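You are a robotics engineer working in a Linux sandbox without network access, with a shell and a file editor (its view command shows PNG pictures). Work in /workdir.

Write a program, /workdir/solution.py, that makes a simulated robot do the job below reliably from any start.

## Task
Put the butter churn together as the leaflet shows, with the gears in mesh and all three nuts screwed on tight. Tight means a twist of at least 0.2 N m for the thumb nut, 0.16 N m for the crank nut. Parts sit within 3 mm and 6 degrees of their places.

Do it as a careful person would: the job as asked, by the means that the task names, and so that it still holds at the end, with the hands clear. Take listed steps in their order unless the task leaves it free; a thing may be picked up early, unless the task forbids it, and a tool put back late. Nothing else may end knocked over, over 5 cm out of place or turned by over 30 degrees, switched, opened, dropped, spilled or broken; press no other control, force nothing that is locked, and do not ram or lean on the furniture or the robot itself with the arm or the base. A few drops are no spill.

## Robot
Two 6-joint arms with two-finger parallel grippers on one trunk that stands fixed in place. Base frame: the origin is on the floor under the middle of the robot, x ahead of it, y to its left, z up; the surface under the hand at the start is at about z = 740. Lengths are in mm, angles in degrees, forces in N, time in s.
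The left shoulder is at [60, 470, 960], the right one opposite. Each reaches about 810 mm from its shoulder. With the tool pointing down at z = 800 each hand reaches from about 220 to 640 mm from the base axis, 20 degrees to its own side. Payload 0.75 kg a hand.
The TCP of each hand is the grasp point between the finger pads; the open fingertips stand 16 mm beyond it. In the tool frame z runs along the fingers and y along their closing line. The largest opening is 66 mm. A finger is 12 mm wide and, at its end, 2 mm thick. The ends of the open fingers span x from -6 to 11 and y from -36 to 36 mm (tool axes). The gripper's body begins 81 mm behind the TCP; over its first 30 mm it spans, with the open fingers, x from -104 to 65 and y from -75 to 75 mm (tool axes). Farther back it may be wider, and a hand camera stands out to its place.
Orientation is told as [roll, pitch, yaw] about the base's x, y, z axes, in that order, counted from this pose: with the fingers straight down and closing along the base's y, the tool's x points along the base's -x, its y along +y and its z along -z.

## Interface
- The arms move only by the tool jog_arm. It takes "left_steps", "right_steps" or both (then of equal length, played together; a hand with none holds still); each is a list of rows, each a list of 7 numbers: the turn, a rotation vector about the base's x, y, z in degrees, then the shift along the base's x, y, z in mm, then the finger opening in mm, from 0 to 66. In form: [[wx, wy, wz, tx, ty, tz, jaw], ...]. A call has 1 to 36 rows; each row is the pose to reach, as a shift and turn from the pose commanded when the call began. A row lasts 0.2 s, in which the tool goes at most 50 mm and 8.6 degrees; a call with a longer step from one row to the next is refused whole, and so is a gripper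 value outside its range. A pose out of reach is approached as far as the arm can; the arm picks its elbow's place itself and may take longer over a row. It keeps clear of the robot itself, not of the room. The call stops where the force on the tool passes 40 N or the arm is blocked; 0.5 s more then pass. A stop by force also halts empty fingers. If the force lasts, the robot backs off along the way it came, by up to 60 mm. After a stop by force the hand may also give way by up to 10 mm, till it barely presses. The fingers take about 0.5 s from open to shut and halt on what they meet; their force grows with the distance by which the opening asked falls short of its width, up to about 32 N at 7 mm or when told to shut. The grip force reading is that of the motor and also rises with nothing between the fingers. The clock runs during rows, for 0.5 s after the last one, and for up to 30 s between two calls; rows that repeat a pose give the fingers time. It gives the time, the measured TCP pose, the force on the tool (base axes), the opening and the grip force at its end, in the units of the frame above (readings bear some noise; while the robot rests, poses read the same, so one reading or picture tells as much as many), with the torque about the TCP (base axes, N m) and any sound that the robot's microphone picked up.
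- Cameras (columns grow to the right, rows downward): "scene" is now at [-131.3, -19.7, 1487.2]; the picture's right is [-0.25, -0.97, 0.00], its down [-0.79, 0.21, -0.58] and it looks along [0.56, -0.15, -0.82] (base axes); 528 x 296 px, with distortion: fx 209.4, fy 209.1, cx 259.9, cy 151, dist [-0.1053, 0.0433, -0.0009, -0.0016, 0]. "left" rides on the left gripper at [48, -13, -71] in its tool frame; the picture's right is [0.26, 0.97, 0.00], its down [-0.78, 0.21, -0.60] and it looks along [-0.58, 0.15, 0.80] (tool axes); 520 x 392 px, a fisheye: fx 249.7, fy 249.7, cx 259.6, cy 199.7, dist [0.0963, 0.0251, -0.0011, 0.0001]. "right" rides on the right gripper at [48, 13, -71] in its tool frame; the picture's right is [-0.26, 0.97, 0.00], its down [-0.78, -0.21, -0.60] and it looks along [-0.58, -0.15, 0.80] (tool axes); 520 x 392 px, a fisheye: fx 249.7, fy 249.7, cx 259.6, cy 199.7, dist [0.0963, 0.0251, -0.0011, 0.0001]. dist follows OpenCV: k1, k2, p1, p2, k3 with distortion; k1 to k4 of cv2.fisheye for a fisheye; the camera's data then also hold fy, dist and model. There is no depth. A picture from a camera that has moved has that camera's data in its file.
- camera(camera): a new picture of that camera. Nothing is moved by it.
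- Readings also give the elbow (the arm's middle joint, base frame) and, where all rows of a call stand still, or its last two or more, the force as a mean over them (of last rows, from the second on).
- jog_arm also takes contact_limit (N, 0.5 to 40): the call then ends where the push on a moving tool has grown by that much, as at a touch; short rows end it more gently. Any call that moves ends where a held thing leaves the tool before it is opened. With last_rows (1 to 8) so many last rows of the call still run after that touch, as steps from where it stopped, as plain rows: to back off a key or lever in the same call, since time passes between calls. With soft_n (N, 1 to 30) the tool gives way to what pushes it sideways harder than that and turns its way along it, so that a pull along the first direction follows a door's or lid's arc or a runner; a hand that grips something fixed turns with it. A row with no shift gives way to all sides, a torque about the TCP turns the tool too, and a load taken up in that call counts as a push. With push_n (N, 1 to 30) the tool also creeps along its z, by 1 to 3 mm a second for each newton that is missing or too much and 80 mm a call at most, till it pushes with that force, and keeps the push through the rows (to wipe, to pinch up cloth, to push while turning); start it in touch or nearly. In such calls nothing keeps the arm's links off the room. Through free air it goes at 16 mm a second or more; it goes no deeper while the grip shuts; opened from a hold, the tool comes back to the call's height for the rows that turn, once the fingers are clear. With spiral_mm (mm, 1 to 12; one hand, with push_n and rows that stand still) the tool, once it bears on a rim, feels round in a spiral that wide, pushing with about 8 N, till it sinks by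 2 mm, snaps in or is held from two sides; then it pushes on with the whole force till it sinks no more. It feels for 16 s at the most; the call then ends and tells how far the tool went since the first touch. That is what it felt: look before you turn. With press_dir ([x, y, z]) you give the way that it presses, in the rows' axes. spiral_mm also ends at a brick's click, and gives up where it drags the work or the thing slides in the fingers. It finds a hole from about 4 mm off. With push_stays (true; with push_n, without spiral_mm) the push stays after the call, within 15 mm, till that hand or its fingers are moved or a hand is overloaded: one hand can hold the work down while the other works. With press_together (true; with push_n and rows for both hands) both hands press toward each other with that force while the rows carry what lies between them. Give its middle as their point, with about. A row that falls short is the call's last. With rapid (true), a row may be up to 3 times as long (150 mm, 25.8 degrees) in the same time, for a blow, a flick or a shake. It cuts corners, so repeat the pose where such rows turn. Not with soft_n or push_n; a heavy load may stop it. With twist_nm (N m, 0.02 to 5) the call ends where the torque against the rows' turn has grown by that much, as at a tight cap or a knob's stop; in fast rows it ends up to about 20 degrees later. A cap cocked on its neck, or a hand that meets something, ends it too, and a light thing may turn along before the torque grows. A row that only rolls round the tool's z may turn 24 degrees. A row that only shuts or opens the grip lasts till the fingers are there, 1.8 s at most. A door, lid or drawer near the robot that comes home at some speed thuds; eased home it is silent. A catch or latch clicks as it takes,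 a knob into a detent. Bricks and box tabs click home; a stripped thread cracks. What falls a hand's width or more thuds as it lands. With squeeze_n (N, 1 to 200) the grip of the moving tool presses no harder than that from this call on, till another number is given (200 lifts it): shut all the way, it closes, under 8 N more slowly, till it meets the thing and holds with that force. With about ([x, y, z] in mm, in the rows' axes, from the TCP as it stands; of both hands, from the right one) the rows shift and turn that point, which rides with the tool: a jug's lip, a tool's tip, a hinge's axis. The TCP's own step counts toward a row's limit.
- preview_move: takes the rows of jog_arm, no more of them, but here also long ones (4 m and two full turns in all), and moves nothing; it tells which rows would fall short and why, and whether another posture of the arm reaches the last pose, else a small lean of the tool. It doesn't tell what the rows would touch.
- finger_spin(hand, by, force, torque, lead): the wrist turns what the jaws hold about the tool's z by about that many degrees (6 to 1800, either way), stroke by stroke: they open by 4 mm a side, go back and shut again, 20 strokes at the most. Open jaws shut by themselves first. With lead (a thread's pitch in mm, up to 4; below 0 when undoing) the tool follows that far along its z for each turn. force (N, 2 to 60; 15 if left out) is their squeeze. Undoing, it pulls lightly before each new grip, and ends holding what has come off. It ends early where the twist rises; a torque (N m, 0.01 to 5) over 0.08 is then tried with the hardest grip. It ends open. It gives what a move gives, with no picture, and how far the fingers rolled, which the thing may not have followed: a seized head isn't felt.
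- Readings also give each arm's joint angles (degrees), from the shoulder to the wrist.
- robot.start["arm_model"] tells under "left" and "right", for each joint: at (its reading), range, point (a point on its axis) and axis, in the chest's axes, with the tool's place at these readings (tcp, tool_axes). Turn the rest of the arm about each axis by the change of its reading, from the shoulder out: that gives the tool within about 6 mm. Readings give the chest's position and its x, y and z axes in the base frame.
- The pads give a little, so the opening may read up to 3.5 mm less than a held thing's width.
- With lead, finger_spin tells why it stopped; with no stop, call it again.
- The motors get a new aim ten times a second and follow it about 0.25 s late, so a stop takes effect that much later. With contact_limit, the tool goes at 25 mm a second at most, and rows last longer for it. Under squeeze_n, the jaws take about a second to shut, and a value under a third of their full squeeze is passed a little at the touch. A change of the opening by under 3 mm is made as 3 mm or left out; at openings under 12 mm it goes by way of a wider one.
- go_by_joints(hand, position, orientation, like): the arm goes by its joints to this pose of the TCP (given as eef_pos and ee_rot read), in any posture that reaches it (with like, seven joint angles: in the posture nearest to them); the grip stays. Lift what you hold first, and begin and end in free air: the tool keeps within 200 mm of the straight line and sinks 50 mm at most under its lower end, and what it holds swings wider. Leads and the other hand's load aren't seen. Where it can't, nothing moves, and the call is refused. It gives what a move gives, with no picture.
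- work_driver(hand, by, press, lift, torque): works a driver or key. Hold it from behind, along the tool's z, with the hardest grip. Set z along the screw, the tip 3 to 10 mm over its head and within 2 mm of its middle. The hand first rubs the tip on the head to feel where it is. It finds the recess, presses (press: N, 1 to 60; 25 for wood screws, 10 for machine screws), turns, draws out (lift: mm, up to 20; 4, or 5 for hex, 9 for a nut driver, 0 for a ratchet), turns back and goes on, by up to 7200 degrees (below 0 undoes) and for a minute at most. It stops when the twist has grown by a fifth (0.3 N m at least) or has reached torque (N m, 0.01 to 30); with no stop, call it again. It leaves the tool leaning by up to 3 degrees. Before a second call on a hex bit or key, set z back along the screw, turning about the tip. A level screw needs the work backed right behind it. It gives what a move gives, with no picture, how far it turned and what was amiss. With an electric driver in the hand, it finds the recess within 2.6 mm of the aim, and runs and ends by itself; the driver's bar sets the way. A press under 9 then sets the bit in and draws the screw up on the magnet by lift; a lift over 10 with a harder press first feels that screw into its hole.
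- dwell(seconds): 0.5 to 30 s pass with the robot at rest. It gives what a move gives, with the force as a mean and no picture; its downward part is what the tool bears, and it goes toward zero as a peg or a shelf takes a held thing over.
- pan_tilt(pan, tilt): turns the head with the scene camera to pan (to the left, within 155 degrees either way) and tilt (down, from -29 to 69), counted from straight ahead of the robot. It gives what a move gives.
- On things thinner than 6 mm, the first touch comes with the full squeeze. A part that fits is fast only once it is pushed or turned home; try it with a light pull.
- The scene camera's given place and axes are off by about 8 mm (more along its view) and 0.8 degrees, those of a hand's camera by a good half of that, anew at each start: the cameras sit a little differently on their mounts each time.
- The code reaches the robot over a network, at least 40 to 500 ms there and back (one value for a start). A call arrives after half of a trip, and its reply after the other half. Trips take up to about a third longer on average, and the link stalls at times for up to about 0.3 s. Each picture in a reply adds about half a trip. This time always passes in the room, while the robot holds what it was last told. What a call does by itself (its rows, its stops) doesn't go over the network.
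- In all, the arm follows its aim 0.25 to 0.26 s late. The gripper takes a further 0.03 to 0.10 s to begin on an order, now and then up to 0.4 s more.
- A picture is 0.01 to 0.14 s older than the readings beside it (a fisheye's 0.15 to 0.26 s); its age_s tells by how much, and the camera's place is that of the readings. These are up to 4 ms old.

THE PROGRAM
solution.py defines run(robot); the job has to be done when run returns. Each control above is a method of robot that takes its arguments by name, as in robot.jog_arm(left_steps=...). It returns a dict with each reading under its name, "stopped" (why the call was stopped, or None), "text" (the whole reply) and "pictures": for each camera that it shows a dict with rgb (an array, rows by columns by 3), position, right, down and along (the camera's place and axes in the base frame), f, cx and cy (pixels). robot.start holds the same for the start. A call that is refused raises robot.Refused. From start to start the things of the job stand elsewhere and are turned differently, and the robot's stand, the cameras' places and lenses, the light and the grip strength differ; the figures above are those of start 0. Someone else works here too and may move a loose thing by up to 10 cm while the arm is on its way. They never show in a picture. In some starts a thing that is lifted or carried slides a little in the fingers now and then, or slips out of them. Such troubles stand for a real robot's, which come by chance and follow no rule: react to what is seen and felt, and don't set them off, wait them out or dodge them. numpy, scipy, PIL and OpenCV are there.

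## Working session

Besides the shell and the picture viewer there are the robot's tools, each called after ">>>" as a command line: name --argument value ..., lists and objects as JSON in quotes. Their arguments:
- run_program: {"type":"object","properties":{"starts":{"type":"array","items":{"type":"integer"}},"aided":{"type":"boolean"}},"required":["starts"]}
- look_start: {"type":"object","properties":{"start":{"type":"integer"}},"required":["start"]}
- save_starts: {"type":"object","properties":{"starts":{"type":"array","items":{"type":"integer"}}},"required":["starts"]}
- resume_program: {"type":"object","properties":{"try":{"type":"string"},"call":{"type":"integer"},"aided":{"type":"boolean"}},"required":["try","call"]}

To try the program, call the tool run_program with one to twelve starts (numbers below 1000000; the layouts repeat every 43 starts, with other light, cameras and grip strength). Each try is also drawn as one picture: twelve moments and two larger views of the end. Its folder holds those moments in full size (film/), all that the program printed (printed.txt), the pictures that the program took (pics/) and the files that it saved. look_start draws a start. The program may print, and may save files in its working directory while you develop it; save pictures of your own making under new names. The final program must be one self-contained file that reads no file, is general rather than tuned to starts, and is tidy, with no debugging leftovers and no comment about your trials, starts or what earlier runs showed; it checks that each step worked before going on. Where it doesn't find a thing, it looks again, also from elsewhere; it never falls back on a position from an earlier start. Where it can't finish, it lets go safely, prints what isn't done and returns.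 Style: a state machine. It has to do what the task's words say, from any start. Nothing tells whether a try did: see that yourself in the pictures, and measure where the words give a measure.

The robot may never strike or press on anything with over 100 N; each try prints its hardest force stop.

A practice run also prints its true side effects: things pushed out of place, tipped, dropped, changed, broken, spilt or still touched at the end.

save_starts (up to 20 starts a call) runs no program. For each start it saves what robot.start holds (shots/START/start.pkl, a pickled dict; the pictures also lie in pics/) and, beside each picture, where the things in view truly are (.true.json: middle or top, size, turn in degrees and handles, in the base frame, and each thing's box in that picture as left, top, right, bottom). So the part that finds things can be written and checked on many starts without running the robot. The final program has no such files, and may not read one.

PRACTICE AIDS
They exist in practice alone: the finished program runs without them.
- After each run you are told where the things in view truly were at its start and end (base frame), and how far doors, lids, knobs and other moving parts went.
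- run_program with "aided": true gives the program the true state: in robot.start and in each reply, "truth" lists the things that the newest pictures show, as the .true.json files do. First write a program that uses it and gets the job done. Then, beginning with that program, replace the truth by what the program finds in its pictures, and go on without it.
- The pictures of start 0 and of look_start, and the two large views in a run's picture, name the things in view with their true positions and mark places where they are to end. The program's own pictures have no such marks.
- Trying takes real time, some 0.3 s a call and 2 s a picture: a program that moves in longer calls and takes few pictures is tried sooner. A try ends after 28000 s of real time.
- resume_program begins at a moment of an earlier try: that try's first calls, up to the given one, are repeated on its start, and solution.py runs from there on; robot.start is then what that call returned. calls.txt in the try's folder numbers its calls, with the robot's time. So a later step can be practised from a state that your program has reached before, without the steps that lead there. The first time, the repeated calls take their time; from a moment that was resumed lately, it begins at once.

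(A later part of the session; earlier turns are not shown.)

```bash
cd /workdir; cat src/p4_arm.py; cat dev/x_drop.py; cat dev/mk.py
```

```text
# ---------------------------------------------------------------- arms

JOINTS = [0, 1, 3, 4, 5, 6]
FINE = [1, 3, 4]
DOWN = np.diag([-1.0, 1.0, -1.0])
PLAY = np.array([0.22, 0.6, 0.5, 0.15, 0.18, 0.35])
DROOP = np.array([0.0, 0.00127, 0.0015, 0.0, 0.0, 0.0])
REACH = 588.0
OPEN = 66.0


class Trouble(Exception):
    """A step did not work."""


def eased(count):
    """Shares of a way, row by row, that begin and end gently."""
    shares = np.arange(1, count + 1) / count
    return shares - 0.2 * np.sin(2 * np.pi * shares) / (2 * np.pi)


class Chain:
    """An arm's kinematics."""

    def __init__(self, model, chest):
        self.rest = np.array(model['at'])[JOINTS]
        self.limits = np.array(model['range'])[JOINTS]
        self.points = np.array(model['point'])[JOINTS] + chest
        self.axes = unit(np.array(model['axis'])[JOINTS])
        self.tool = pose(np.array(model['tcp']) + chest, Rotation.from_matrix(np.array(model['tool_axes']).T).as_matrix())
        self.shoulder, self.sense = self.points[1], np.sign(self.axes[0, 2])
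        self.hand = norm(self.tool[:3, 3] - self.points[4])

    def forward(self, joints):
        """The tool's pose, and a point and the direction of each joint's axis."""
        T, points, axes = np.eye(4), np.zeros((6, 3)), np.zeros((6, 3))
        for k, angle in enumerate(joints - self.rest):
            points[k], axes[k] = apply(T, self.points[k]), T[:3, :3] @ self.axes[k]
            R = turn(self.axes[k] * angle)
            T = T @ pose(self.points[k] - R @ self.points[k], R)
        return T @ self.tool, points, axes

    def slopes(self, joints, point=(0, 0, 0)):
        """The tool's pose, and how a point of the tool shifts and turns with each joint."""
        T, points, axes = self.forward(joints)
        return T, np.r_[np.radians(np.cross(axes, apply(T, point) - points)).T, axes.T]

    def load(self, joints):
        """The moment of the arm's own weight about each joint, in units of the hand's weight."""
        T, points, axes = self.forward(joints)
        masses = [(1, 0.6, (points[1] + points[2]) / 2), (2, 0.6, points[3]), (5, 1.0, (points[4] + T[:3, 3]) / 2)]
        return sum(-mass * np.cross(axes, place - points)[:, 2] * (np.arange(6) <= link) for link, mass, place in masses)

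    def wrist(self, T):
        return T[:3, 3] - self.hand * T[:3, 2]

    def inverse(self, goal, joints=None):
        if joints is None:
            heading = bearing(self.wrist(goal) - self.shoulder)
            joints = np.array([self.sense * heading, 30, 80, 0, 60, self.sense * wrap(heading - yaw_of(goal @ pose(axes=DOWN)))])
        for _ in range(30):
            T, J = self.slopes(joints)
            error = np.r_[goal[:3, 3] - T[:3, 3], turn_of(goal[:3, :3] @ T[:3, :3].T)]
            if np.abs(error).max() < 2e-3:
                break
            step = np.linalg.solve(J.T @ J + 1e-5 * np.eye(6), J.T @ error)
            joints = joints + step / max(1, np.abs(step).max() / 20)
        return joints


class Arm:
    """One arm with its camera. Poses are true ones: the readings put right by the calibration."""

    def __init__(self, robot, side):
        self.robot, self.side, start = robot, side, robot.start
        self.chain = Chain(start['arm_model'][side], np.array(start['chest position']))
        self.errors = np.zeros(8)
        self.take(start)
        self.aimed, self.sure, self.trail, self.jaw = self.joints, False, np.zeros(6), OPEN
        self.told_mount = inv(self.chain.forward(self.joints)[0]) @ Picture(start['pictures'][side]).told
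        self.mount, self.mounts, self.cargo = self.told_mount, [], None

    def take(self, reply):
        self.reply = reply
        read = {name: reply[f'{self.side}_{name}'] for name in ('eef_pos', 'ee_rot', 'joint angles', 'opening', 'ft_force')}
        axes = Rotation.from_euler('xyz', read['ee_rot'], degrees=True).as_matrix() @ DOWN
        self.joints = self.chain.inverse(pose(read['eef_pos'], axes), np.array(read['joint angles'])[JOINTS])
        self.opening, self.force = read['opening'], np.array(read['ft_force'])
        self.twist = float(axes[:, 2] @ reply[self.side + '_ft_torque'])

    def bent(self, joints, errors=None):
        """The links' true angles at these readings: each has an offset, and two give under the arm's weight."""
        errors = self.errors if errors is None else errors
        return joints + errors[:6] + np.r_[0, errors[6:], 0, 0, 0] * (self.chain.load(joints) - (0, 800, 350, 0, 0, 0)) / 1000

    @property
    def pose(self):
        return self.chain.forward(self.bent(self.joints))[0]

    def joints_for(self, goal, near=None):
        angles = self.chain.inverse(goal, None if near is None else near + self.errors[:6])
        return 2 * angles - self.errors[:6] - self.bent(angles - self.errors[:6])

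    def stretch(self, goal):
        return norm(self.chain.wrist(goal) - self.chain.shoulder)

    def axes(self, place, lean=0.0, roll=0.0):
        """Fingers down and leaning away from the shoulder; without roll the camera is on the shoulder's side."""
        heading = bearing(np.asarray(place) - self.chain.shoulder)
        return turn((0, 0, heading)) @ turn((0, -lean, 0)) @ turn((0, 0, roll)) @ DOWN

    # -- motion

    @property
    def slack(self):
        """How far each joint's aim lies beyond the one that would just hold it."""
        return self.aimed - self.aim(self.joints, 0)

    def aim(self, joints, slack):
        """The angles to command, so that the soft joints come to rest at these readings."""
        return joints - DROOP * self.chain.load(joints) - self.trail + slack

    def rows_for(self, aims):
        origin = self.chain.forward(self.aimed)[0]
        poses = [self.chain.forward(aim)[0] for aim in aims]
        return [[*map(float, turn_of(T[:3, :3] @ origin[:3, :3].T)), *map(float, (T - origin)[:3, 3]), self.jaw] for T in poses]

    @staticmethod
    def taken_up(slack, change):
        """The slack that each joint needs to make its change; the shoulder may need more to lift the arm."""
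        way = np.sign(change)
        most = PLAY * np.where(way * (0, 1, 0, 0, 0, 0) < 0, 2.5, 1.35)
        return np.where(way == 0, slack, way * np.clip(way * slack, PLAY, most))

    @property
    def dropped(self):
        return self.cargo is not None and self.opening < 0.6 * self.cargo.grip.width

    def account(self, reply, aim):
        self.take(reply)
        if 'out of reach' in reply['text'] or 'would meet the robot' in reply['text']:
            reply['stopped'] = reply['stopped'] or 'out of reach'
        self.aimed = self.joints if reply['stopped'] else aim
        self.sure &= not reply['stopped']
        if self.dropped:
            raise Trouble(f'the {self.cargo.name} slipped out of the {self.side} hand')
        return reply

    def anchor(self):
        """In free air: commands a whole pose, so that the aim is known exactly."""
        aim = self.aim(self.joints, 0)
        T = self.chain.forward(aim)[0]
        angles = Rotation.from_matrix(T[:3, :3] @ DOWN).as_euler('xyz', degrees=True)
        self.sure = True
        self.account(self.robot.go_by_joints(hand=self.side, position=T[:3, 3].tolist(), orientation=angles.tolist()), aim)

    def way(self, goal):
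        """Poses along the straight way to a goal, turning the way round that the last joint allows."""
        start, end = self.pose, self.joints_for(goal)
        swing = goal[:3, :3] @ start[:3, :3].T
        expected = self.chain.sense * (end[0] - self.joints[0] - wrap(end[5]) + self.joints[5])
        yaw = expected + wrap(yaw_of(swing) - expected)
        tilt = turn_of(turn((0, 0, -yaw)) @ swing)
        count = int(max(norm((goal - start)[:3, 3]), 3 * abs(yaw), 3 * norm(tilt)) / 20) + 2
        return [pose(start[:3, 3] + share * (goal - start)[:3, 3], turn((0, 0, share * yaw)) @ turn(share * tilt) @ start[:3, :3])
                for share in np.linspace(0, 1, count)]

    def course(self, poses, places):
        """Joint readings and slacks at these fractional places along a list of poses."""
        path, slacks, joints, slack = [], [], self.joints, self.slack
        for place in places:
            k = min(int(place), len(poses) - 2)
            before, joints = joints, self.joints_for(between(poses[k], poses[k + 1], place - k), joints)
            way = np.sign(joints - before) * (np.abs(joints - before) > 0.05)
            slack = np.where(way == 0, slack, way * PLAY)
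            path.append(joints)
            slacks.append(slack)
        return np.array(path), np.array(slacks)

    def play(self, path, slacks, hold=1):
        aims = [self.aim(joints, slack) for joints, slack in zip(path, slacks)]
        reply = self.account(self.robot.jog_arm(**{self.side + '_steps': self.rows_for(aims + aims[-1:] * hold)}), aims[-1])
        if reply['stopped']:
            raise Trouble(f'the {self.side} arm was stopped: {reply["stopped"]}')

    def follow(self, poses, pace):
        """Goes along poses through free air, and learns how the joints trail their aims."""
        if max(map(self.stretch, poses[1:])) > max(REACH + 10, self.stretch(poses[0])):
            raise Trouble(f'the {self.side} hand cannot reach {np.round(poses[-1][:3, 3])}')
        steps = [step_of(inv(A) @ B) for A, B in zip(poses, poses[1:])]
        lengths = np.cumsum([0] + [max(norm(step[:3]), 5 * norm(step[3:]), 1e-3) for step in steps])
        legs = int(lengths[-1] / (27 * pace)) + 1
        for leg in range(legs):
            shares = (leg + eased(int(1.2 * lengths[-1] / legs / pace + 1.5))) / legs
            before = self.joints
            path, slacks = self.course(poses, np.interp(shares * lengths[-1], lengths, np.arange(len(poses))))
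            self.play(path, slacks, hold=2)
            slack, moved = self.slack, np.abs(self.joints - before) > 1.5
            self.trail += np.where(moved, 0.5 * (slacks[-1] - slack), np.clip(slack, -1.35 * PLAY, 1.35 * PLAY) - slack)

    def travel(self, goal, pace=25.0):
        self.follow(self.way(goal), pace)

    def slide(self, goal):
        """A short straight move while the tool may be touching something."""
        self.play(*self.course([self.pose, goal], eased(int(norm((goal - self.pose)[:3, 3]) / 5) + 2)))

    def miss(self, goal, point):
        T = self.pose
        return np.r_[apply(goal, point) - apply(T, point), turn_of(goal[:3, :3] @ T[:3, :3].T)]

    def settle(self, goal, point=(0, 0, 0), within=(0.8, 1.5, 1.2), tries=8):
        """Creeps to a pose till a point of the tool is within (sideways, up or down, degrees) of its place."""
        rested = np.zeros(6, bool)
        for attempt in range(tries):
            error = self.miss(goal, point)
            roll = error[3:] @ self.pose[:3, 2]
            within = np.multiply(within, 1.15 if attempt > 2 else 1)
            if norm(error[3:] - roll * self.pose[:3, 2]) > within[2] * (1 + (attempt > 1)) or norm(error[:2]) > 3 + within[0]:
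                change = self.joints_for(goal, self.joints) - self.joints
            elif abs(error[2]) > within[1] or norm(error[:2]) > within[0] or abs(roll) > within[2]:
                change = self.change_for(error[:3], point) + np.r_[np.zeros(5), roll * self.chain.sense]
                change *= (1, abs(error[2]) > within[1], 1, 1, 1, abs(roll) > within[2] / 2)
            else:
                return True
            moving = np.abs(change) > 0.1
            slack = np.where(moving, self.taken_up(self.slack, change), self.slack * rested)
            self.shift(change * moving, slack)
            rested = ~moving
        return False

    def shift(self, change, slack):
        """A small move of the joints, which ends with this slack."""
        count = int(np.abs(change + slack - self.slack).sum() / 4) + 1
        shares = np.arange(1, count + 1)[:, None] / count
        self.play(self.joints + shares * change, self.slack + shares * (slack - self.slack))

    def relax(self):
        """Stops pressing on whatever the hand touches."""
        self.shift(np.zeros(6), np.zeros(6))

    def change_for(self, shift, point):
        """Changes of the shoulder and wrist joints that shift a point of the tool."""
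        change = np.zeros(6)
        change[FINE] = np.linalg.solve(self.chain.slopes(self.bent(self.joints), point)[1][:3, FINE], shift)
        return change

    def dip(self, shift, point):
        """Lowers a point of the tool from the shoulder, steering it with the wrist."""
        change = self.change_for(shift, point)
        slack = self.taken_up(self.slack, change * (np.abs(change) > 0.1))
        shares = np.linspace(0, 1, 6)[1:, None] ** np.array([1, 1, 1, 0.01, 0.01, 1])
        self.play(self.joints + shares * change, self.slack + shares * (slack - self.slack))

    def peck(self, shift, point, roll=0.0, lift=3.4):
        """Lifts off from the shoulder, and comes down again with the aim shifted."""
        change = self.change_for(shift, point) + np.r_[np.zeros(5), roll]
        path = [self.joints + share * change - np.r_[0, height * lift, 0, 0, 0, 0]
                for share, height in zip((0, 0, 0.5) + (1,) * 7, (0.5, 1, 1, 1, 1, 0.8, 0.6, 0.4, 0.2, 0))]
        self.play(path, [self.slack] * len(path))

    def roll(self, angle, pace=20.0, axis=0.0, **options):
        """Turns the tool clockwise as seen from behind, about its own axis or one that lies so far along its x."""
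        T, count = self.chain.forward(self.aimed)[0], int(np.ceil(abs(angle) / pace))
        angles = np.linspace(0, angle, count + 1)[1:]
        poses = [T @ upright(axis, 0, 0, part) @ pose((-axis, 0, 0)) for part in angles]
        rows = [[*map(float, T[:3, 2] * part), *map(float, (U - T)[:3, 3]), self.jaw] for part, U in zip(angles, poses)]
        aim = self.chain.inverse(poses[-1], self.aimed + np.r_[np.zeros(5), angle * self.chain.sense])
        return self.account(self.robot.jog_arm(**{self.side + '_steps': rows + rows[-1:]}, **options), aim)

    def grip(self, opening):
        self.jaw = float(np.clip(opening, 0, OPEN))
        self.play([self.joints], [self.slack], hold=2)
        return self.opening

    # -- camera

    def snap(self, gauge=False):
        picture = Picture(self.robot.camera(camera=self.side)['pictures'][self.side])
        if gauge:
            self.gauge_mount(picture)
        picture.mask(finger_shape(round(self.opening, 1)), inv(self.mount))
        picture.joints, picture.tool = self.joints, self.pose
        picture.camera = picture.tool @ self.mount
        return picture

    def gauge_mount(self, picture):
        """Finds how the camera sits on the hand, from the outline of the fingers."""
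        fingers, told = finger_shape(round(self.opening, 1)), inv(self.told_mount)
        doubt = carry_over(self.told_mount) @ spread(3.5, 3.5, 5, 0.25, 0.25, 0.25) @ carry_over(self.told_mount).T
        start, _ = hunt(picture, fingers, dark, told, doubt, edges=0.3)
        fit = Fit(picture, fingers, start, told, doubt, contour=True)
        self.mounts.append((fit.support, step_of(told @ inv(fit.pose))))
        best = max(support for support, _ in self.mounts)
        self.mount = self.told_mount @ nudge(np.median([step for support, step in self.mounts if support > best - 0.1], axis=0))


ARM_DOUBT = spread(0.6, 0.6, 0.6, 0.15, 0.15, 0.15)


def calibrate(arms, sightings, marks):
    """Finds the arms' joint errors and the frame's places that best explain all sightings of the frame.

    A sighting is (arm, joints, fit, index of the frame's place); a mark is (x, y, yaw) of such a place.
    """
    deviation = np.r_[np.tile([3.0] * 6 + [1.0] * 2, len(arms)), np.tile([200.0, 200, 60], len(marks))]
    expected = np.r_[np.zeros(8 * len(arms)), np.ravel(marks)]
    state = np.r_[np.ravel([arm.errors for arm in arms]), np.ravel(marks)]
    for _ in range(6):
        weights, pull = np.diag(deviation ** -2), (expected - state) / deviation ** 2
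        for arm, joints, fit, mark in sightings:
            index = np.r_[8 * arms.index(arm) + np.arange(8), 8 * len(arms) + 3 * mark + np.arange(3)]

            def misfit(values):
                camera = arm.chain.forward(arm.bent(joints, values[:8]))[0] @ arm.mount
                return step_of(inv(camera @ fit.pose) @ upright(values[8], values[9], TABLE, values[10]))
            error = misfit(state[index])
            J = np.array([misfit(state[index] + step) - error for step in 0.01 * np.eye(11)]).T / 0.01
            lever = carry_over(inv(fit.pose))
            trust = np.linalg.inv(np.linalg.inv(fit.weights + 1e-4 * np.eye(6)) + lever @ ARM_DOUBT @ lever.T)
            fit.misfit = float(error @ trust @ error)
            trust = trust / np.sqrt(1 + fit.misfit / 20)
            weights[np.ix_(index, index)] += J.T @ trust @ J
            pull[index] -= J.T @ trust @ error
        state = state + np.linalg.solve(weights, pull)
    for k, arm in enumerate(arms):
        arm.errors = state[8 * k:8 * k + 8]
    return state[8 * len(arms):].reshape(-1, 3)

TODO = []
def _choose(self):
    if not self.bench.frame.sure: return self.locate
    if not self.surveyed:
        self.part = self.bench.parts[0]; TODO[:] = ['first thumb nut', 'second thumb nut', 'small gear', 'crank nut']; return self.survey
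    if not TODO:
        hand = self.use('right')
        for y in (-250, -50): hand.view((380, y, TABLE), 330)
        self.part = None; return self.report
    self.part = self.bench.named[TODO[0]]; return self.find
Job.choose = _choose
def _drop(self):
    hand, part = self.hand, self.part; TODO.pop(0); k = len(TODO)
    rnd = np.random.default_rng(int(abs(hand.errors.sum()) * 1e6) + k)
    place = np.array([335.0, -290 + 85 * k, TABLE + 170])
    hand.go(pose(place, hand.axes(place, rnd.uniform(25, 50), 0)))
    hand.cargo = None; part.held = None; part.pose = upright(*place[:2], TABLE); part.sure = False
    hand.grip(50); hand.robot.dwell(seconds=2)
    hand.view((*place[:2], TABLE), 250); print('landed', part.name, told(DEV['tap'].truth, part.name))
    return self.choose
Job.set_aside = Job.put_on = _drop
# usage: mk.py final | mk.py dev [stop-expression] [run:call[:state]]
import sys, glob, pickle, base64, zlib, numpy as np
s='\n\n'.join(open(f).read() for f in sorted(glob.glob('/workdir/src/p[1-9]*.py')))
if sys.argv[1]=='dev':
    res=''; stop=sys.argv[2] if len(sys.argv)>2 else ''
    if len(sys.argv)>3:
        run,n,*st=sys.argv[3].split(':'); L=pickle.load(open(f'/workdir/runs/{run}/log.pkl','rb'))
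        n,state,part,blob=[x for x in L['states'] if x[0]==int(n) and (not st or x[1]==st[0])][0]
        res=base64.b64encode(zlib.compress(pickle.dumps(dict(start=L['start'],n=n,state=state,blob=blob)))).decode(); print('resume',run,'at call',n,state,part)
    s+=f'\nEXTRA_STATES=[]\nRESUME={res!r}\nSTOP={"(lambda job, state: "+stop+")" if stop else None}\n'+open('/workdir/dev/hooks.py').read()+open('/workdir/dev/hooks2.py').read()
import os
if os.environ.get('EXP'): s+=open(os.environ['EXP']).read()
compile(s,'solution.py','exec'); open('/workdir/solution.py','w').write(s); print(len(s.split('\n')),'lines')
```

```bash
cd /workdir/dev; cat t_lie.py; cat t_job.py; cat hooks.py hooks2.py; cat ed.py; cat sm.py; ls ../runs | tail -20
```

```text
from show import *
import time
exec(open('hooks.py').read())
def load_bench(L,n):
    st=[x for x in L["states"] if x[0]<=n][-1]; d=pickle.loads(st[3]); b=Bench()
    for t,v in zip([b.frame,*b.trays,*b.parts],d['things']): t.__dict__.update(v)
    return b
def pic_of(run,L,n):
    s={s['n']:s for s in L['shots']}[n]; p=load_pic(run,n); p.mask(finger_shape(round(s['opening'],1)),inv(s['mount'])); p.camera,p.tool=s['camera'],s['tool']; return p,s
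if __name__=='__main__':
    run=sys.argv[1]; L=load_log(run); print([(x[0],x[1]) for x in L['states']][:12])
    S=[x[0] for x in L['states']]; k=[i for i,x in enumerate(L['states']) if x[1]=='survey'][0]
    b=load_bench(L,S[k]); ns=[s['n'] for s in L['shots'] if S[k]<s['n']<=S[k+1]][:6]
    P=[pic_of(run,L,n)[0] for n in ns]; t=time.time()
    old=Bench.finds
    def f(self,p,th,fallen):
        r=list(old(self,p,th,fallen))
        if fallen or any(askew(x[2]) for x in r): print(ns[P.index(p)],th.name,fallen,[(round(x[0],2),brief(x[2])) for x in r])
        return r
    Bench.finds=f
    b.discover(P,[*b.trays,*b.parts]); print(time.time()-t)
    for x in b.parts: print(x.name, x.sure and brief(x.pose), x.sure and x.pose[:3,2])
    print([(t['centre'],t['tilt'],t['yaw']) for s in L['shots'] for t in true_items(s['truth'],'first thumb nut') if t['tilt']>5][:1])
from t_lie import *
exec(open('hooks2.py').read().split('def patch')[0]) if 'def load_state' not in open('hooks.py').read() else None
class FakeRobot:
    Refused=RuntimeError
    def __init__(s,L): s.start=L['start']
def load_job(run,n,state=None):
    L=load_log(run); st=[x for x in L['states'] if x[0]<=n and (state is None or x[1]==state)][-1]
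    job=Job(FakeRobot(L)); load_state(job,st[3]); return job,L
# ---------------------------------------------------------------- dev hooks
import pickle, time, traceback, base64, zlib, os
np.set_printoptions(suppress=True, linewidth=200, precision=2)
class Tap:
    """logs every call"""
    def __init__(s, robot, n=0):
        s.r = robot; s.start = robot.start; s.n = n; s.log = []; s.Refused = robot.Refused; s.truth = robot.start.get('truth'); s.time = robot.start.get('time_s')
    def __getattr__(s, name):
        if name.startswith('__') or name == 'r': raise AttributeError(name)
        def call(**kw):
            s.n += 1
            rep = getattr(s.r, name)(**kw)
            s.log.append(dict(n=s.n, name=name, kw=kw, rep={k: v for k, v in rep.items() if k != 'pictures'}))
            if rep.get('truth'): s.truth = rep['truth']
            s.time = rep.get('time_s', s.time)
            return rep
        return call
    def __getstate__(s): return dict(n=s.n)
    def __setstate__(s, d): s.__dict__.update(d)
TRUE = {'frame': ('churn frame', (0.66, 0), 90), 'bridge': ('churn bridge', (-10, 0), 90), 'large gear': ('large gear', (0, 0), 90), 'small gear': ('small gear', (0, 0), 90),
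        'first thumb nut': ('thumb nut', (0, 0), 0), 'second thumb nut': ('thumb nut', (0, 0), 0), 'crank nut': ('crank nut', (0, 0), 0), 'crank': ('crank', (3, 0), 0),
        'lid': ('churn lid', (0, 0), 0), 'jar': ('churn jar', (0, 0), 0), 'paddle': ('churn paddle', (0, 0), 0)}
def true_items(truth, name):
    return [t for t in (truth or []) if t['name'] == TRUE[name][0]]
def true_pose(truth, name, near=None):
    L = true_items(truth, name)
    if not L: return None
    t = L[-1] if name.startswith('second') else L[0]
    if near is not None: t = min(L, key=lambda t: norm(np.array(t['centre']) - near))
    _, c, dy = TRUE[name]
    return upright(t['centre'][0], t['centre'][1], t['foot_top_z'][0], t['yaw'] + dy) @ pose((-c[0], -c[1], 0))
def brief(T): return f'({T[0,3]:.1f},{T[1,3]:.1f},{T[2,3]:.1f} yaw {yaw_of(T):.1f} tilt {tilt_of(T):.1f})'
def told(truth, name): return [(t['centre'][:2], t['foot_top_z'], t['yaw'], t['tilt']) for t in true_items(truth, name)]
def extra(r): return [l for l in r['text'].split('\n') if not l.startswith(('left_', 'right_', 'chest', 'head', 'time', 'left joints', 'right joints', 'stops so far'))]
import sys
DEV = dict(tap=None, shots=[], states=[], quiet=0, job=None)
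def N(): return DEV['tap'].n
def plain(f): return {k: v for k, v in f.__dict__.items() if k not in ('picture', 'points', 'directions', 'random', 'tags', 'belief', 'matched')}
def thing_state(t): return {a: b for a, b in t.__dict__.items() if a in ('pose', 'sure', 'misses', 'local', 'held', 'grasped', 'score', 'turned', 'done', 'place') or a in getattr(t, 'SAVED', ())}
def things_of(job): return [job.bench.frame, *job.bench.trays, *job.bench.parts]
def dump_state(job):
    nm = lambda x: None if x is None else x.name
    hands = {s: {**{k: v for k, v in h.__dict__.items() if k not in ('robot', 'bench', 'reply', 'cargo', 'chain')}, 'cargo': nm(h.cargo), 'chain': h.chain.__dict__} for s, h in job.hands.items()}
    rest = {k: v for k, v in job.__dict__.items() if k not in ('start', 'robot', 'bench', 'hands', 'hand', 'part', 'sightings', 'setbacks')}
    return pickle.dumps(dict(hands=hands, things=[thing_state(t) for t in things_of(job)], hand=job.hand and job.hand.side, part=nm(job.part), rest=rest,
        setbacks={nm(k): v for k, v in job.setbacks.items()}, sightings=[(a.side, j, dict(pose=f.pose, weights=f.weights), m) for a, j, f, m in job.sightings]))
def load_state(job, blob):
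    d = pickle.loads(blob); named = lambda n: None if n is None else job.bench.named[n]
    for s, v in d['hands'].items():
        h = job.hands[s]; h.chain.__dict__.update(v.pop('chain')); h.cargo = named(v.pop('cargo')); h.__dict__.update(v)
    for t, v in zip(things_of(job), d['things']): t.__dict__.update(v)
    job.hand = d['hand'] and job.hands[d['hand']]; job.part = named(d['part']); job.__dict__.update(d['rest'])
    job.setbacks = Counter({named(k): v for k, v in d['setbacks'].items()}); job.sightings = []
    for side, j, f, m in d['sightings']:
        g = Fit.__new__(Fit); g.__dict__.update(f); job.sightings.append((job.hands[side], j, g, m))
def patch(cls, name):
    def deco(f):
        old = getattr(cls, name)
        new = functools.wraps(old)(lambda self, *a, **k: f(old, self, *a, **k)); setattr(cls, name, new)
    return deco
@patch(Arm, 'snap')
def _(old, self, *a, **k):
    p = old(self, *a, **k); p.n = N()
    p.shot = dict(n=N(), side=self.side, joints=self.joints, camera=p.camera, tool=p.tool, mount=self.mount, opening=self.opening, fits=[], truth=DEV['tap'].truth); DEV['shots'].append(p.shot)
    return p
@patch(Bench, 'discover')
def _(old, self, pictures, things, *more):
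    DEV['quiet'] += 1; was = [t for t in things if not t.sure]
    try: old(self, pictures, things, *more)
    finally: DEV['quiet'] -= 1
    if was: print(N(), 'discover', ' | '.join(f"{t.name} {np.round(t.pose[:3,3]).astype(int) if t.sure else '-'}{f' t{tilt_of(t.pose):.0f}' if t.sure and askew(t.pose) else ''}{verr(t, t.pose, None) if t.sure else ''}" for t in was))
def all_truth_now():
    T = {}
    for s in DEV['shots']:
        names = {t['name'] for t in s['truth'] or []}
        for t in s['truth'] or []:
            if 'foot_top_z' in t and t['name'] in ('thumb nut', 'enamel tray'): T[(t['name'], tuple(np.round(np.array(t['centre'][:2]) / 5)))] = t
            elif 'foot_top_z' in t: T[t['name']] = t
    return list(T.values())
def verr(thing, T, truth):
    truth = truth if truth is not None else all_truth_now()
    if thing.name not in TRUE: return ''
    L = [t for t in true_items(truth, thing.name) if 'foot_top_z' in t]
    if not L: return ''
    U = true_pose(L, thing.name, T[:3, 3]); t = min(L, key=lambda t: norm(np.array(t['centre']) - T[:3, 3]))
    per = {'small gear': 90, 'large gear': 90, 'paddle': 90}.get(thing.name, 360)
    return f" err {np.round((T - U)[:3, 3], 1)}" + ('' if thing.round else f" {wrap(yaw_of(T) - yaw_of(U), per):.1f}") + (f" tilt {t['tilt']:.0f}" if t.get('tilt', 0) > 1.5 else '')
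@patch(Bench, 'measure')
def _(old, self, picture, thing, expected, *a, **k):
    f = old(self, picture, thing, expected, *a, **k)
    if not DEV['quiet'] and hasattr(picture, 'shot'):
        picture.shot['fits'].append((thing.name, expected, plain(f))); m = step_of(inv(expected) @ f.seen)
        print(f"  {picture.n} see {thing.name}{'*' if thing.held is not None else ''} {f.support:.2f}/{f.count}/{f.score:.2f}{'' if f.good else ' BAD'} by {np.round(m, 1)}{verr(thing, f.seen, picture.shot['truth'])}")
    return f
def seat_gap(h):
    s = DEV.get('seat')
    return np.round(h.gap_to(h.bench.frame.pose @ s), 1) if s is not None and h.cargo is not None else ''
for _n in ('dip', 'peck', 'slide'):
    @patch(Arm, _n)
    def _(old, self, *a, _n=_n, **k):
        r = old(self, *a, **k); r = self.reply; print(f"  {N()} {_n} {np.round(a[0], 1) if _n != 'slide' else ''} gap {seat_gap(self)} F {np.round(self.force)} {[e[:70] for e in extra(r)]}"); return r
@patch(Arm, 'settle')
def _(old, self, goal, point=(0, 0, 0), *a, **k):
    n = N(); r = old(self, goal, point, *a, **k)
    if not r or N() - n > 3: print(f"  {N()} settle {N() - n} {'' if r else 'UNSETTLED'} {np.round(self.miss(goal, point), 1)}")
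    return r
@patch(Arm, 'roll')
def _(old, self, angle, *a, **k):
    z = self.pose[2, 3]; r = old(self, angle, *a, **k)
    if self.jaw == 0 and 'axis' in k: DEV.setdefault('tw', []).append(f"{-self.twist*100:.0f}")
    elif self.jaw == 0: print(f"  {N()} roll {angle:.0f} j5 {self.joints[5]:.0f} twist {self.twist:.3f} dz {self.pose[2, 3] - z:.2f} open {self.opening} {r['stopped'] or ''}"[:120])
    return r
@patch(Hand, 'wrench')
def _(old, self, nut):
    DEV['tw'] = []; t = nut.turned; r = old(self, nut); print(f"  {N()} wrench {r:.2f} idle {np.median(self.idle_twists):.2f} from {t:.0f} to {nut.turned:.0f} open {self.opening}: {' '.join(DEV['tw'])}"); return r
@patch(Hand, 'clasp')
def _(old, self, name, width, *a):
    try: old(self, name, width, *a)
    finally: print(f"  {N()} clasp {name} {self.opening} ({width}) force {self.reply[self.side + '_grasp_force']}")
@patch(Hand, 'best_grasp')
def _(old, self, thing, grip):
    g = old(self, thing, grip)
    if g.tool is not None: T = thing.pose @ g.tool; print(f"  grasp {self.side} {thing.name} at {np.round(thing.pose[:3, 3])} cost {g.cost:.1f} lean {180 - tilt_of(g.tool):.0f} tip {g.grip.tip} open {g.grip.opening} world {180 - tilt_of(T):.0f} j {np.round(self.joints_for(T)[3:])} room {self.room(T, grip.opening, thing):.1f} stretch {self.stretch(T):.0f}")
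    return g
@patch(Hand, 'free_spot')
def _(old, self, *a):
    t = time.process_time(); T = old(self, *a); U = self.holding(T); print(f"  spot {brief(T)} tool lean {180 - tilt_of(U):.0f} joints {np.round(self.joints_for(U))} {time.process_time() - t:.0f}s"); return T
@patch(Hand, 'best_seat')
def _(old, self):
    s = DEV['seat'] = old(self); print('  seat', None if s is None else brief(s), 'held', np.round(step_of(pose(axes=DOWN) @ self.cargo.held), 1)); return s
@patch(Arm, 'account')
def _(old, self, reply, aim):
    e = [x for x in extra(reply) if x.strip() and any(w in x.lower() for w in ('sound', 'heard', 'thud', 'click', 'crack', 'left the', 'slip'))]
    if reply['stopped'] or e: print(f"  {N()} !! {reply['stopped']} {e}"[:250])
    return old(self, reply, aim)
STATES = 'start choose locate survey draw_in aim find pick set_aside put_on resume screw inspect recover give_up let_go finish report'.split() + EXTRA_STATES
for _n in STATES:
    @patch(Job, _n)
    def _(old, self, _n=_n):
        if _n != 'choose':
            print(f"== {N()} {_n} {self.part.name if self.part else ''} t={DEV['tap'].time} real={time.time() - DEV['t0']:.0f}")
            DEV['states'].append((N(), _n, self.part and self.part.name, dump_state(self)))
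            if STOP and STOP(self, _n): return None
        r = old(self)
        if _n == 'locate': print('  errors', [h.errors for h in self.hands.values()], 'marks', np.round(self.marks, 1).tolist(), [round(s[2].misfit) for s in self.sightings], told(DEV['shots'][-1]['truth'], 'frame'))
        return r
def run(robot):
    real = sys.stdout; sys.stdout = open('out.txt', 'w', buffering=1)
    tap = DEV['tap'] = Tap(robot); DEV['t0'] = time.time(); DEV['shots'] = []; DEV['states'] = []; job = None
    saved = pickle.loads(zlib.decompress(base64.b64decode(RESUME))) if RESUME else None
    try:
        if saved: tap.start = saved['start']
        job = Job(tap)
        if saved:
            load_state(job, saved['blob']); tap.n = saved['n']; job.start = getattr(job, saved['state'])
            for h in job.hands.values(): h.reply = robot.start
        job.run()
    except Exception:
        traceback.print_exc(file=sys.stdout); traceback.print_exc(file=real, limit=-2)
    start = {**tap.start, 'pictures': {k: {**v, 'rgb': np.zeros((4, 4, 3), np.uint8)} for k, v in tap.start['pictures'].items()}}
    pickle.dump(dict(log=tap.log, shots=DEV['shots'], states=DEV['states'], start=start), open('log.pkl', 'wb'))
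    sys.stdout.close(); sys.stdout = real
    lines = open('out.txt').read().split('\n')
    print('\n'.join(l[:110] for l in lines if l and not l.startswith((' ', '==')) and 'discover' not in l)[-900:], f'calls {tap.n} cpu {time.process_time():.0f} MB {__import__("resource").getrusage(0).ru_maxrss // 1024}')
def sub(f,a,b,n=1):
    s=open(f).read(); assert s.count(a)>=1,(f,a); assert n==0 or s.count(a)==1,('many',f,a); open(f,'w').write(s.replace(a,b))
P1,P2,P3,P4,P5,P6,P7=['/workdir/src/'+x for x in ('p1_geo.py','p2_parts.py','p3_sight.py','p4_arm.py','p5_bench.py','p6_hand.py','p7_job.py')]
# compact summary: sm.py run [starts]
import sys,glob,re
run=sys.argv[1]; dirs=[f'/workdir/runs/{run}_start{s}' for s in sys.argv[2:]] or sorted(glob.glob(f'/workdir/runs/{run}_start*'),key=lambda d:int(d.split('start')[-1]))
AB={'first thumb nut':'n1','second thumb nut':'n2','small gear':'sg','large gear':'lg','crank nut':'cn','crank':'cr','paddle':'pd','bridge':'br','jar':'jar','lid':'lid'}
for d in dirs:
    out=[]; cur=None; F=''
    for l in open(d+'/out.txt'):
        m=re.match(r'== (\d+) (\w+) (.*?) ?t=',l)
        if m:
            if cur: out.append(cur[0]+(f":{cur[1]}p" if cur[1] else '')+(f"F{cur[2]:.0f}" if cur[2]>11 else '')+cur[3]); cur=None
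            n,st,p=m.groups()
            if st=='put_on': cur=[AB[p],0,0,'']
            elif st in('set_aside','survey','locate','resume','give_up'): out.append(f"[{st[:6]}{n}]")
        elif cur and re.match(r'\s+\d+ (peck|dip|slide)',l):
            cur[1]+=' peck ' in l; f=re.search(r'F \[(.*?)\]',l); cur[2]=max(cur[2],max(abs(float(x)) for x in f.group(1).split()))
        elif ' wrench ' in l: out.append('w'+l.split()[2][1:])
        elif 'clasp post' in l: F=l.split()[-1]
        elif not l.startswith((' ','==')) and 'discover' not in l and l.strip():
            if cur: out.append(cur[0]+f":{cur[1]}p"); cur=None
            out.append(f"<{n} {l.strip()[:60]}>")
    print(d.split('_')[-1][5:],F,' '.join(out)[:900])
035_start51
035_start52
035_start54
035_start56
035_start57
035_start58
036_start45
036_start46
036_start58
036_start59
036_start60
036_start61
036_start62
036_start86
036_start87
036_start91
037_start0
037_start16
037_start18
037_start7
```

```bash
cd /workdir/runs; grep -v "^  [0-9]* see\|settle" 037_start16/out.txt | cut -c1-230 | tail -45; echo; grep -v "^  [0-9]* see\|settle" 037_start18/out.txt | cut -c1-200 | tail -32
```

```text
  errors [array([ 0.74,  0.36, -0.61, -0.97, -0.11,  6.01, -0.35,  0.  ]), array([ 0.87, -1.83,  1.7 , -2.22, -0.35,  1.71,  0.67,  0.01])] marks [[522.7, -21.2, -0.6]] [6, 4, 3, 1, 5, 4, 27, 26] [([522.0, -18.0], [740.0, 888.0], 
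== 28 survey jar t=59.3 real=40
43 discover tray [ 517 -265  740] | tray [587 280 740] | jar [595 151 746] err [ 3.6 -0.2  0. ] | paddle [567 420 746] err [ 0.9 -0.1  0. ] 1.6 | lid [590 284 746] err [1.1 0.1 0. ] | bridge [ 587 -234  746] err [-0.9 -4.1  0. ] 0
== 43 find first thumb nut t=85.5 real=228
== 45 pick first thumb nut t=119.3 real=238
  grasp right first thumb nut at [ 591. -362.  746.] cost 1.0 lean 0 tip 4.5 open 44 world 0 j [  2.  64. -62.] room 9.6 stretch 542
  60 clasp first thumb nut 27.0 (26.5) force 32.6
  64 !! None ['heard: thud']
landed first thumb nut [([196.0, 345.0], [740.0, 768.0], 127.0, 90), ([535.0, -361.0], [746.0, 761.0], -89.0, 0)]
== 67 find second thumb nut t=157.2 real=273
== 69 pick second thumb nut t=161.5 real=276
  grasp right second thumb nut at [ 532. -365.  746.] cost 1.0 lean 0 tip 4.5 open 44 world 0 j [  2.  54. -47.] room 5.8 stretch 484
pick: the second thumb nut is not where it was
== 71 recover second thumb nut t=165.5 real=278
  72 slide  gap  F [-2. -0. -4.] []
  73 slide  gap  F [-1.  0. -4.] []
== 73 find second thumb nut t=169.7 real=280
76 discover second thumb nut [ 611 -344  746] err [-5.6 -3.   0. ]
== 76 pick second thumb nut t=173.8 real=283
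  grasp right second thumb nut at [ 611. -344.  746.] cost 1.8 lean 0 tip 4.5 open 44 world 0 j [ 2. 70. 13.] room 4.9 stretch 566
  91 clasp second thumb nut 26.6 (26.5) force 32.4
  95 !! None ['heard: thud']
landed second thumb nut [([196.0, 345.0], [740.0, 768.0], 127.0, 90), ([432.0, 26.0], [740.0, 755.0], -36.0, 180)]
== 98 find small gear t=210.8 real=320
== 100 pick small gear t=214.1 real=323
  grasp right small gear at [ 542. -169.  746.] cost 2.7 lean 0 tip 11.3 open 36 world 0 j [  2.  71. 118.] room 5.1 stretch 566
  114 clasp small gear 26.2 (17.9) force 32.8
pick: the fingers closed to 26 mm, not on the small gear
== 114 recover small gear t=238.7 real=336
  115 slide  gap  F [-0. -0. -4.] []
  119 slide  gap  F [ 0.  0. -5.] []
== 119 find small gear t=247.7 real=340
== 122 pick small gear t=254.5 real=344
  grasp right small gear at [ 537. -168.  746.] cost 4.9 lean 0 tip 11.3 open 36 world 0 j [  2.  70. 118.] room 4.8 stretch 563
  138 clasp small gear 17.5 (17.9) force 33.4
  144 !! None ['heard: thud']
landed small gear [([368.0, -169.0], [740.0, 757.0], 44.0, 0)]
== 147 find crank nut t=303.3 real=377
== 149 pick crank nut t=306.4 real=379
  grasp right crank nut at [ 502. -288.  746.] cost 0.0 lean 0 tip 7.5 open 40 world 0 j [ 2. 53. -2.] room 21.9 stretch 478
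  161 clasp crank nut 24.7 (24.7) force 32.3
  165 !! None ['heard: thud']
landed crank nut [([212.0, -322.0], [740.0, 758.0], -89.0, 180)]
== 172 report  t=343.6 real=405
Not in place: jar, paddle, lid, bridge, first thumb nut, second thumb nut, small gear, large gear, crank, crank nut.

== 0 start  t=0.0 real=0
== 4 locate  t=8.2 real=3
  errors [array([-0.88, -0.6 ,  0.46,  2.97, -0.84,  0.3 , -0.03,  0.05]), array([-0.42, -1.18,  1.07,  0.72, -0.03, -3.05,  0.17,  0.05])] marks [[524.9, 38.1, 0.4]] [2, 1, 1, 4, 6, 1, 6, 4] [([523.0
== 28 survey jar t=54.1 real=37
43 discover tray [ 518 -212  740] | tray [591 320 740] | jar [593 200 746] err [ 1.9 -0.5  0. ] | paddle [622 482 746] err [-1.9 -1.3  0. ] 0.3 | lid [590 333 746] err [ 1.2 -0.9  0. ] | bridge [ 588 
== 43 find first thumb nut t=76.6 real=224
== 45 pick first thumb nut t=109.4 real=233
  grasp right first thumb nut at [ 479. -229.  746.] cost 0.0 lean 0 tip 4.5 open 44 world 0 j [-1. 53.  3.] room 10.0 stretch 484
  54 clasp first thumb nut 26.5 (26.5) force 33.2
  58 !! None ['heard: thud']
landed first thumb nut [([593.0, -308.0], [746.0, 761.0], -90.0, 0), ([373.0, 22.0], [740.0, 755.0], -16.0, 180)]
== 61 find second thumb nut t=134.2 real=249
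== 63 pick second thumb nut t=138.1 real=251
  grasp right second thumb nut at [ 592. -311.  746.] cost 0.7 lean 0 tip 4.5 open 44 world 0 j [ -1.  67. -42.] room 6.9 stretch 555
  71 clasp second thumb nut 26.2 (26.5) force 32.8
  75 !! None ['heard: thud']
landed second thumb nut [([341.0, -113.0], [885.0, 919.0], -91.0, 37), ([373.0, 22.0], [740.0, 755.0], -16.0, 180)]
== 78 find small gear t=162.9 real=269
== 80 pick small gear t=165.7 real=271
  grasp right small gear at [ 539. -115.  746.] cost 3.1 lean 24 tip 11.3 open 36 world 24 j [ 20.  42. -45.] room 8.3 stretch 527
  88 clasp small gear 17.8 (17.9) force 33.3
  92 !! None ['heard: thud']
landed small gear []
== 95 find crank nut t=190.5 real=286
== 97 pick crank nut t=193.1 real=288
  grasp right crank nut at [ 480. -291.  746.] cost 0.0 lean 0 tip 7.5 open 40 world 0 j [-1. 50.  3.] room 15.9 stretch 457
  108 clasp crank nut 24.8 (24.7) force 33.0
  112 !! None ['heard: thud']
landed crank nut [([482.0, -287.0], [746.0, 764.0], -111.0, 0)]
== 119 report  t=222.8 real=305
Not in place: jar, paddle, lid, bridge, first thumb nut, second thumb nut, small gear, large gear, crank, crank nut.
```

```bash
cd /workdir/dev; cat show.py
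```

```text
# usage: show.py run cols size [zoom] calls...
from lib import *
import glob
_files={}
def load_pic(run,n,side=None):
    if run not in _files:
        calls=[e['n'] for e in load_log(run)['log'] if e['name']=='camera']
        fs=sorted(glob.glob(f'/workdir/runs/{run}/pics/*.json'),key=lambda f:int(os.path.basename(f).split('_')[0]))
        fs=[f[:-5] for f in fs if not f.endswith('.true.json')]
        _files[run]=dict(zip(calls,fs[-len(calls):]))
    f=_files[run][n]
    d=json.load(open(f+'.json')); d['rgb']=np.array(Image.open(f+'.png').convert('RGB')); return Picture(d)
def load_log(run): return pickle.load(open(f'/workdir/runs/{run}/log.pkl','rb'))
if __name__=='__main__':
    run,cols,size=sys.argv[1],int(sys.argv[2]),int(sys.argv[3]); L=load_log(run); S={s['n']:s for s in L['shots']}; ims=[]
    args=sys.argv[4:]
    if len(args)==1 and '-' in args[0]:
        a,b=args[0].split('-'); z=''.join(c for c in b if c.isalpha()); b=b.rstrip('zrZ'); args=[f'{n}{z}' for n in S if int(a)<=n<=int(b)]
    for a in args:
        n=int(a.rstrip('zrZ')); s=S[n]; p=load_pic(run,n,s['side']); F=[f for _,_,f in s['fits'] if 'pixels' in f]
        items=[]
        if 'r' not in a:
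            for f in F:
                good=(f['strength']>5)&(np.abs(f['offsets'])<.9); items+=[(f['pixels'][good],'magenta'),(f['pixels'][~good],'yellow')]
        if 'z' in a.lower():
            if F and 'z' in a: uv=F[0]['pixels']; m=(uv.min(0)+uv.max(0))/2; h=np.ptp(uv,axis=0).max()/2+15
            else: m=p.project(apply(inv(s['mount']),(0,0,20))); h=100
            im=draw(p,items,int(np.ceil(size/2/h)),(*(m-h),*(m+h))).resize((size,size),Image.LANCZOS)
        else: im=draw(p,items,2).resize((size,size*392//520),Image.LANCZOS)
        ImageDraw.Draw(im).text((3,3),str(n),fill='red'); ims.append(im)
    grid(ims,cols)
```

```bash
cd /workdir/runs; sed -n '/== 98 find/,/== 147 find/p' 037_start16/out.txt | cut -c1-200; cd ../dev; rm -f ../pics/m.png; python3 show.py 037_start16 3 420 98-140
```

```text
== 98 find small gear t=210.8 real=320
  100 see bridge 0.83/660/2.25 by [ 7.2 -1.6 -1.1  0.  -0.   1.3] err [ 1.4 -3.8 -1.1] 1.2
  100 see small gear 0.60/488/1.21 by [ 9.1 -3.7 -0.4 -0.  -0.1  0.7] err [-0.4 -4.5 -0.4] 1.3
  100 see crank nut 0.80/223/2.12 by [ 6.7  3.2  1.7 -0.   0.  -2.1] err [ 0.9 -4.7  1.7]
== 100 pick small gear t=214.1 real=323
  grasp right small gear at [ 542. -169.  746.] cost 2.7 lean 0 tip 11.3 open 36 world 0 j [  2.  71. 118.] room 5.1 stretch 566
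  103 see small gear 0.63/479/1.33 by [-6.1  0.2 -0.2  0.1  0.1 -0. ] err [-6.5 -4.5 -0.2] 1.3
  105 see small gear 0.61/444/1.48 by [ 0.2  0.3  0.8  0.   0.1 -0.2] err [-6.3 -4.2  0.6] 1.1
  114 clasp small gear 26.2 (17.9) force 32.8
pick: the fingers closed to 26 mm, not on the small gear
== 114 recover small gear t=238.7 real=336
  115 slide  gap  F [-0. -0. -4.] []
  119 slide  gap  F [ 0.  0. -5.] []
== 119 find small gear t=247.7 real=340
  122 see bridge 0.80/650/2.18 by [-0.2  0.  -1.4  0.1 -0.   0.1] err [ 1.2 -3.7 -1.4] 1.3
  122 see small gear 0.59/491/1.17 by [ 1.6  0.8 -2.  -0.  -0.1 -1. ] err [-0.8 -5.4 -1.4] 0.1
  122 see crank nut 0.79/225/2.06 by [ 0.7 -1.5 -2.2  0.1 -0.  -0.5] err [ 1.3 -6.3 -2.2]
== 122 pick small gear t=254.5 real=344
  grasp right small gear at [ 537. -168.  746.] cost 4.9 lean 0 tip 11.3 open 36 world 0 j [  2.  70. 118.] room 4.8 stretch 563
  125 see small gear 0.62/460/1.25 by [-6.3 -0.3 -0.6  0.   0.   0.2] err [-7.1 -5.8 -0.6] 0.3
  127 see small gear 0.63/451/1.48 by [ 0.2  0.4  0.9  0.1 -0.   0.1] err [-6.9 -5.4  0.4] 0.4
  136 settle 8 UNSETTLED [-1.3 -1.1 -6.3 -0.2 -0.6  0.6]
  138 clasp small gear 17.5 (17.9) force 33.4
  140 see small gear* 0.28/338/0.00 BAD by [ 0.4  0.9 -0.2  0.4 -1.  -6.6] err [-2.2 -5.9  0. ] -6.2
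  140 see small gear* 0.32/317/0.00 BAD by [ -0.9  -5.   -4.9 -16.4   0.8  -2. ] err [ -3.4 -11.8  -4.7] -1.5
  144 !! None ['heard: thud']
landed small gear [([368.0, -169.0], [740.0, 757.0], 44.0, 0)]
== 147 find crank nut t=303.3 real=377
```

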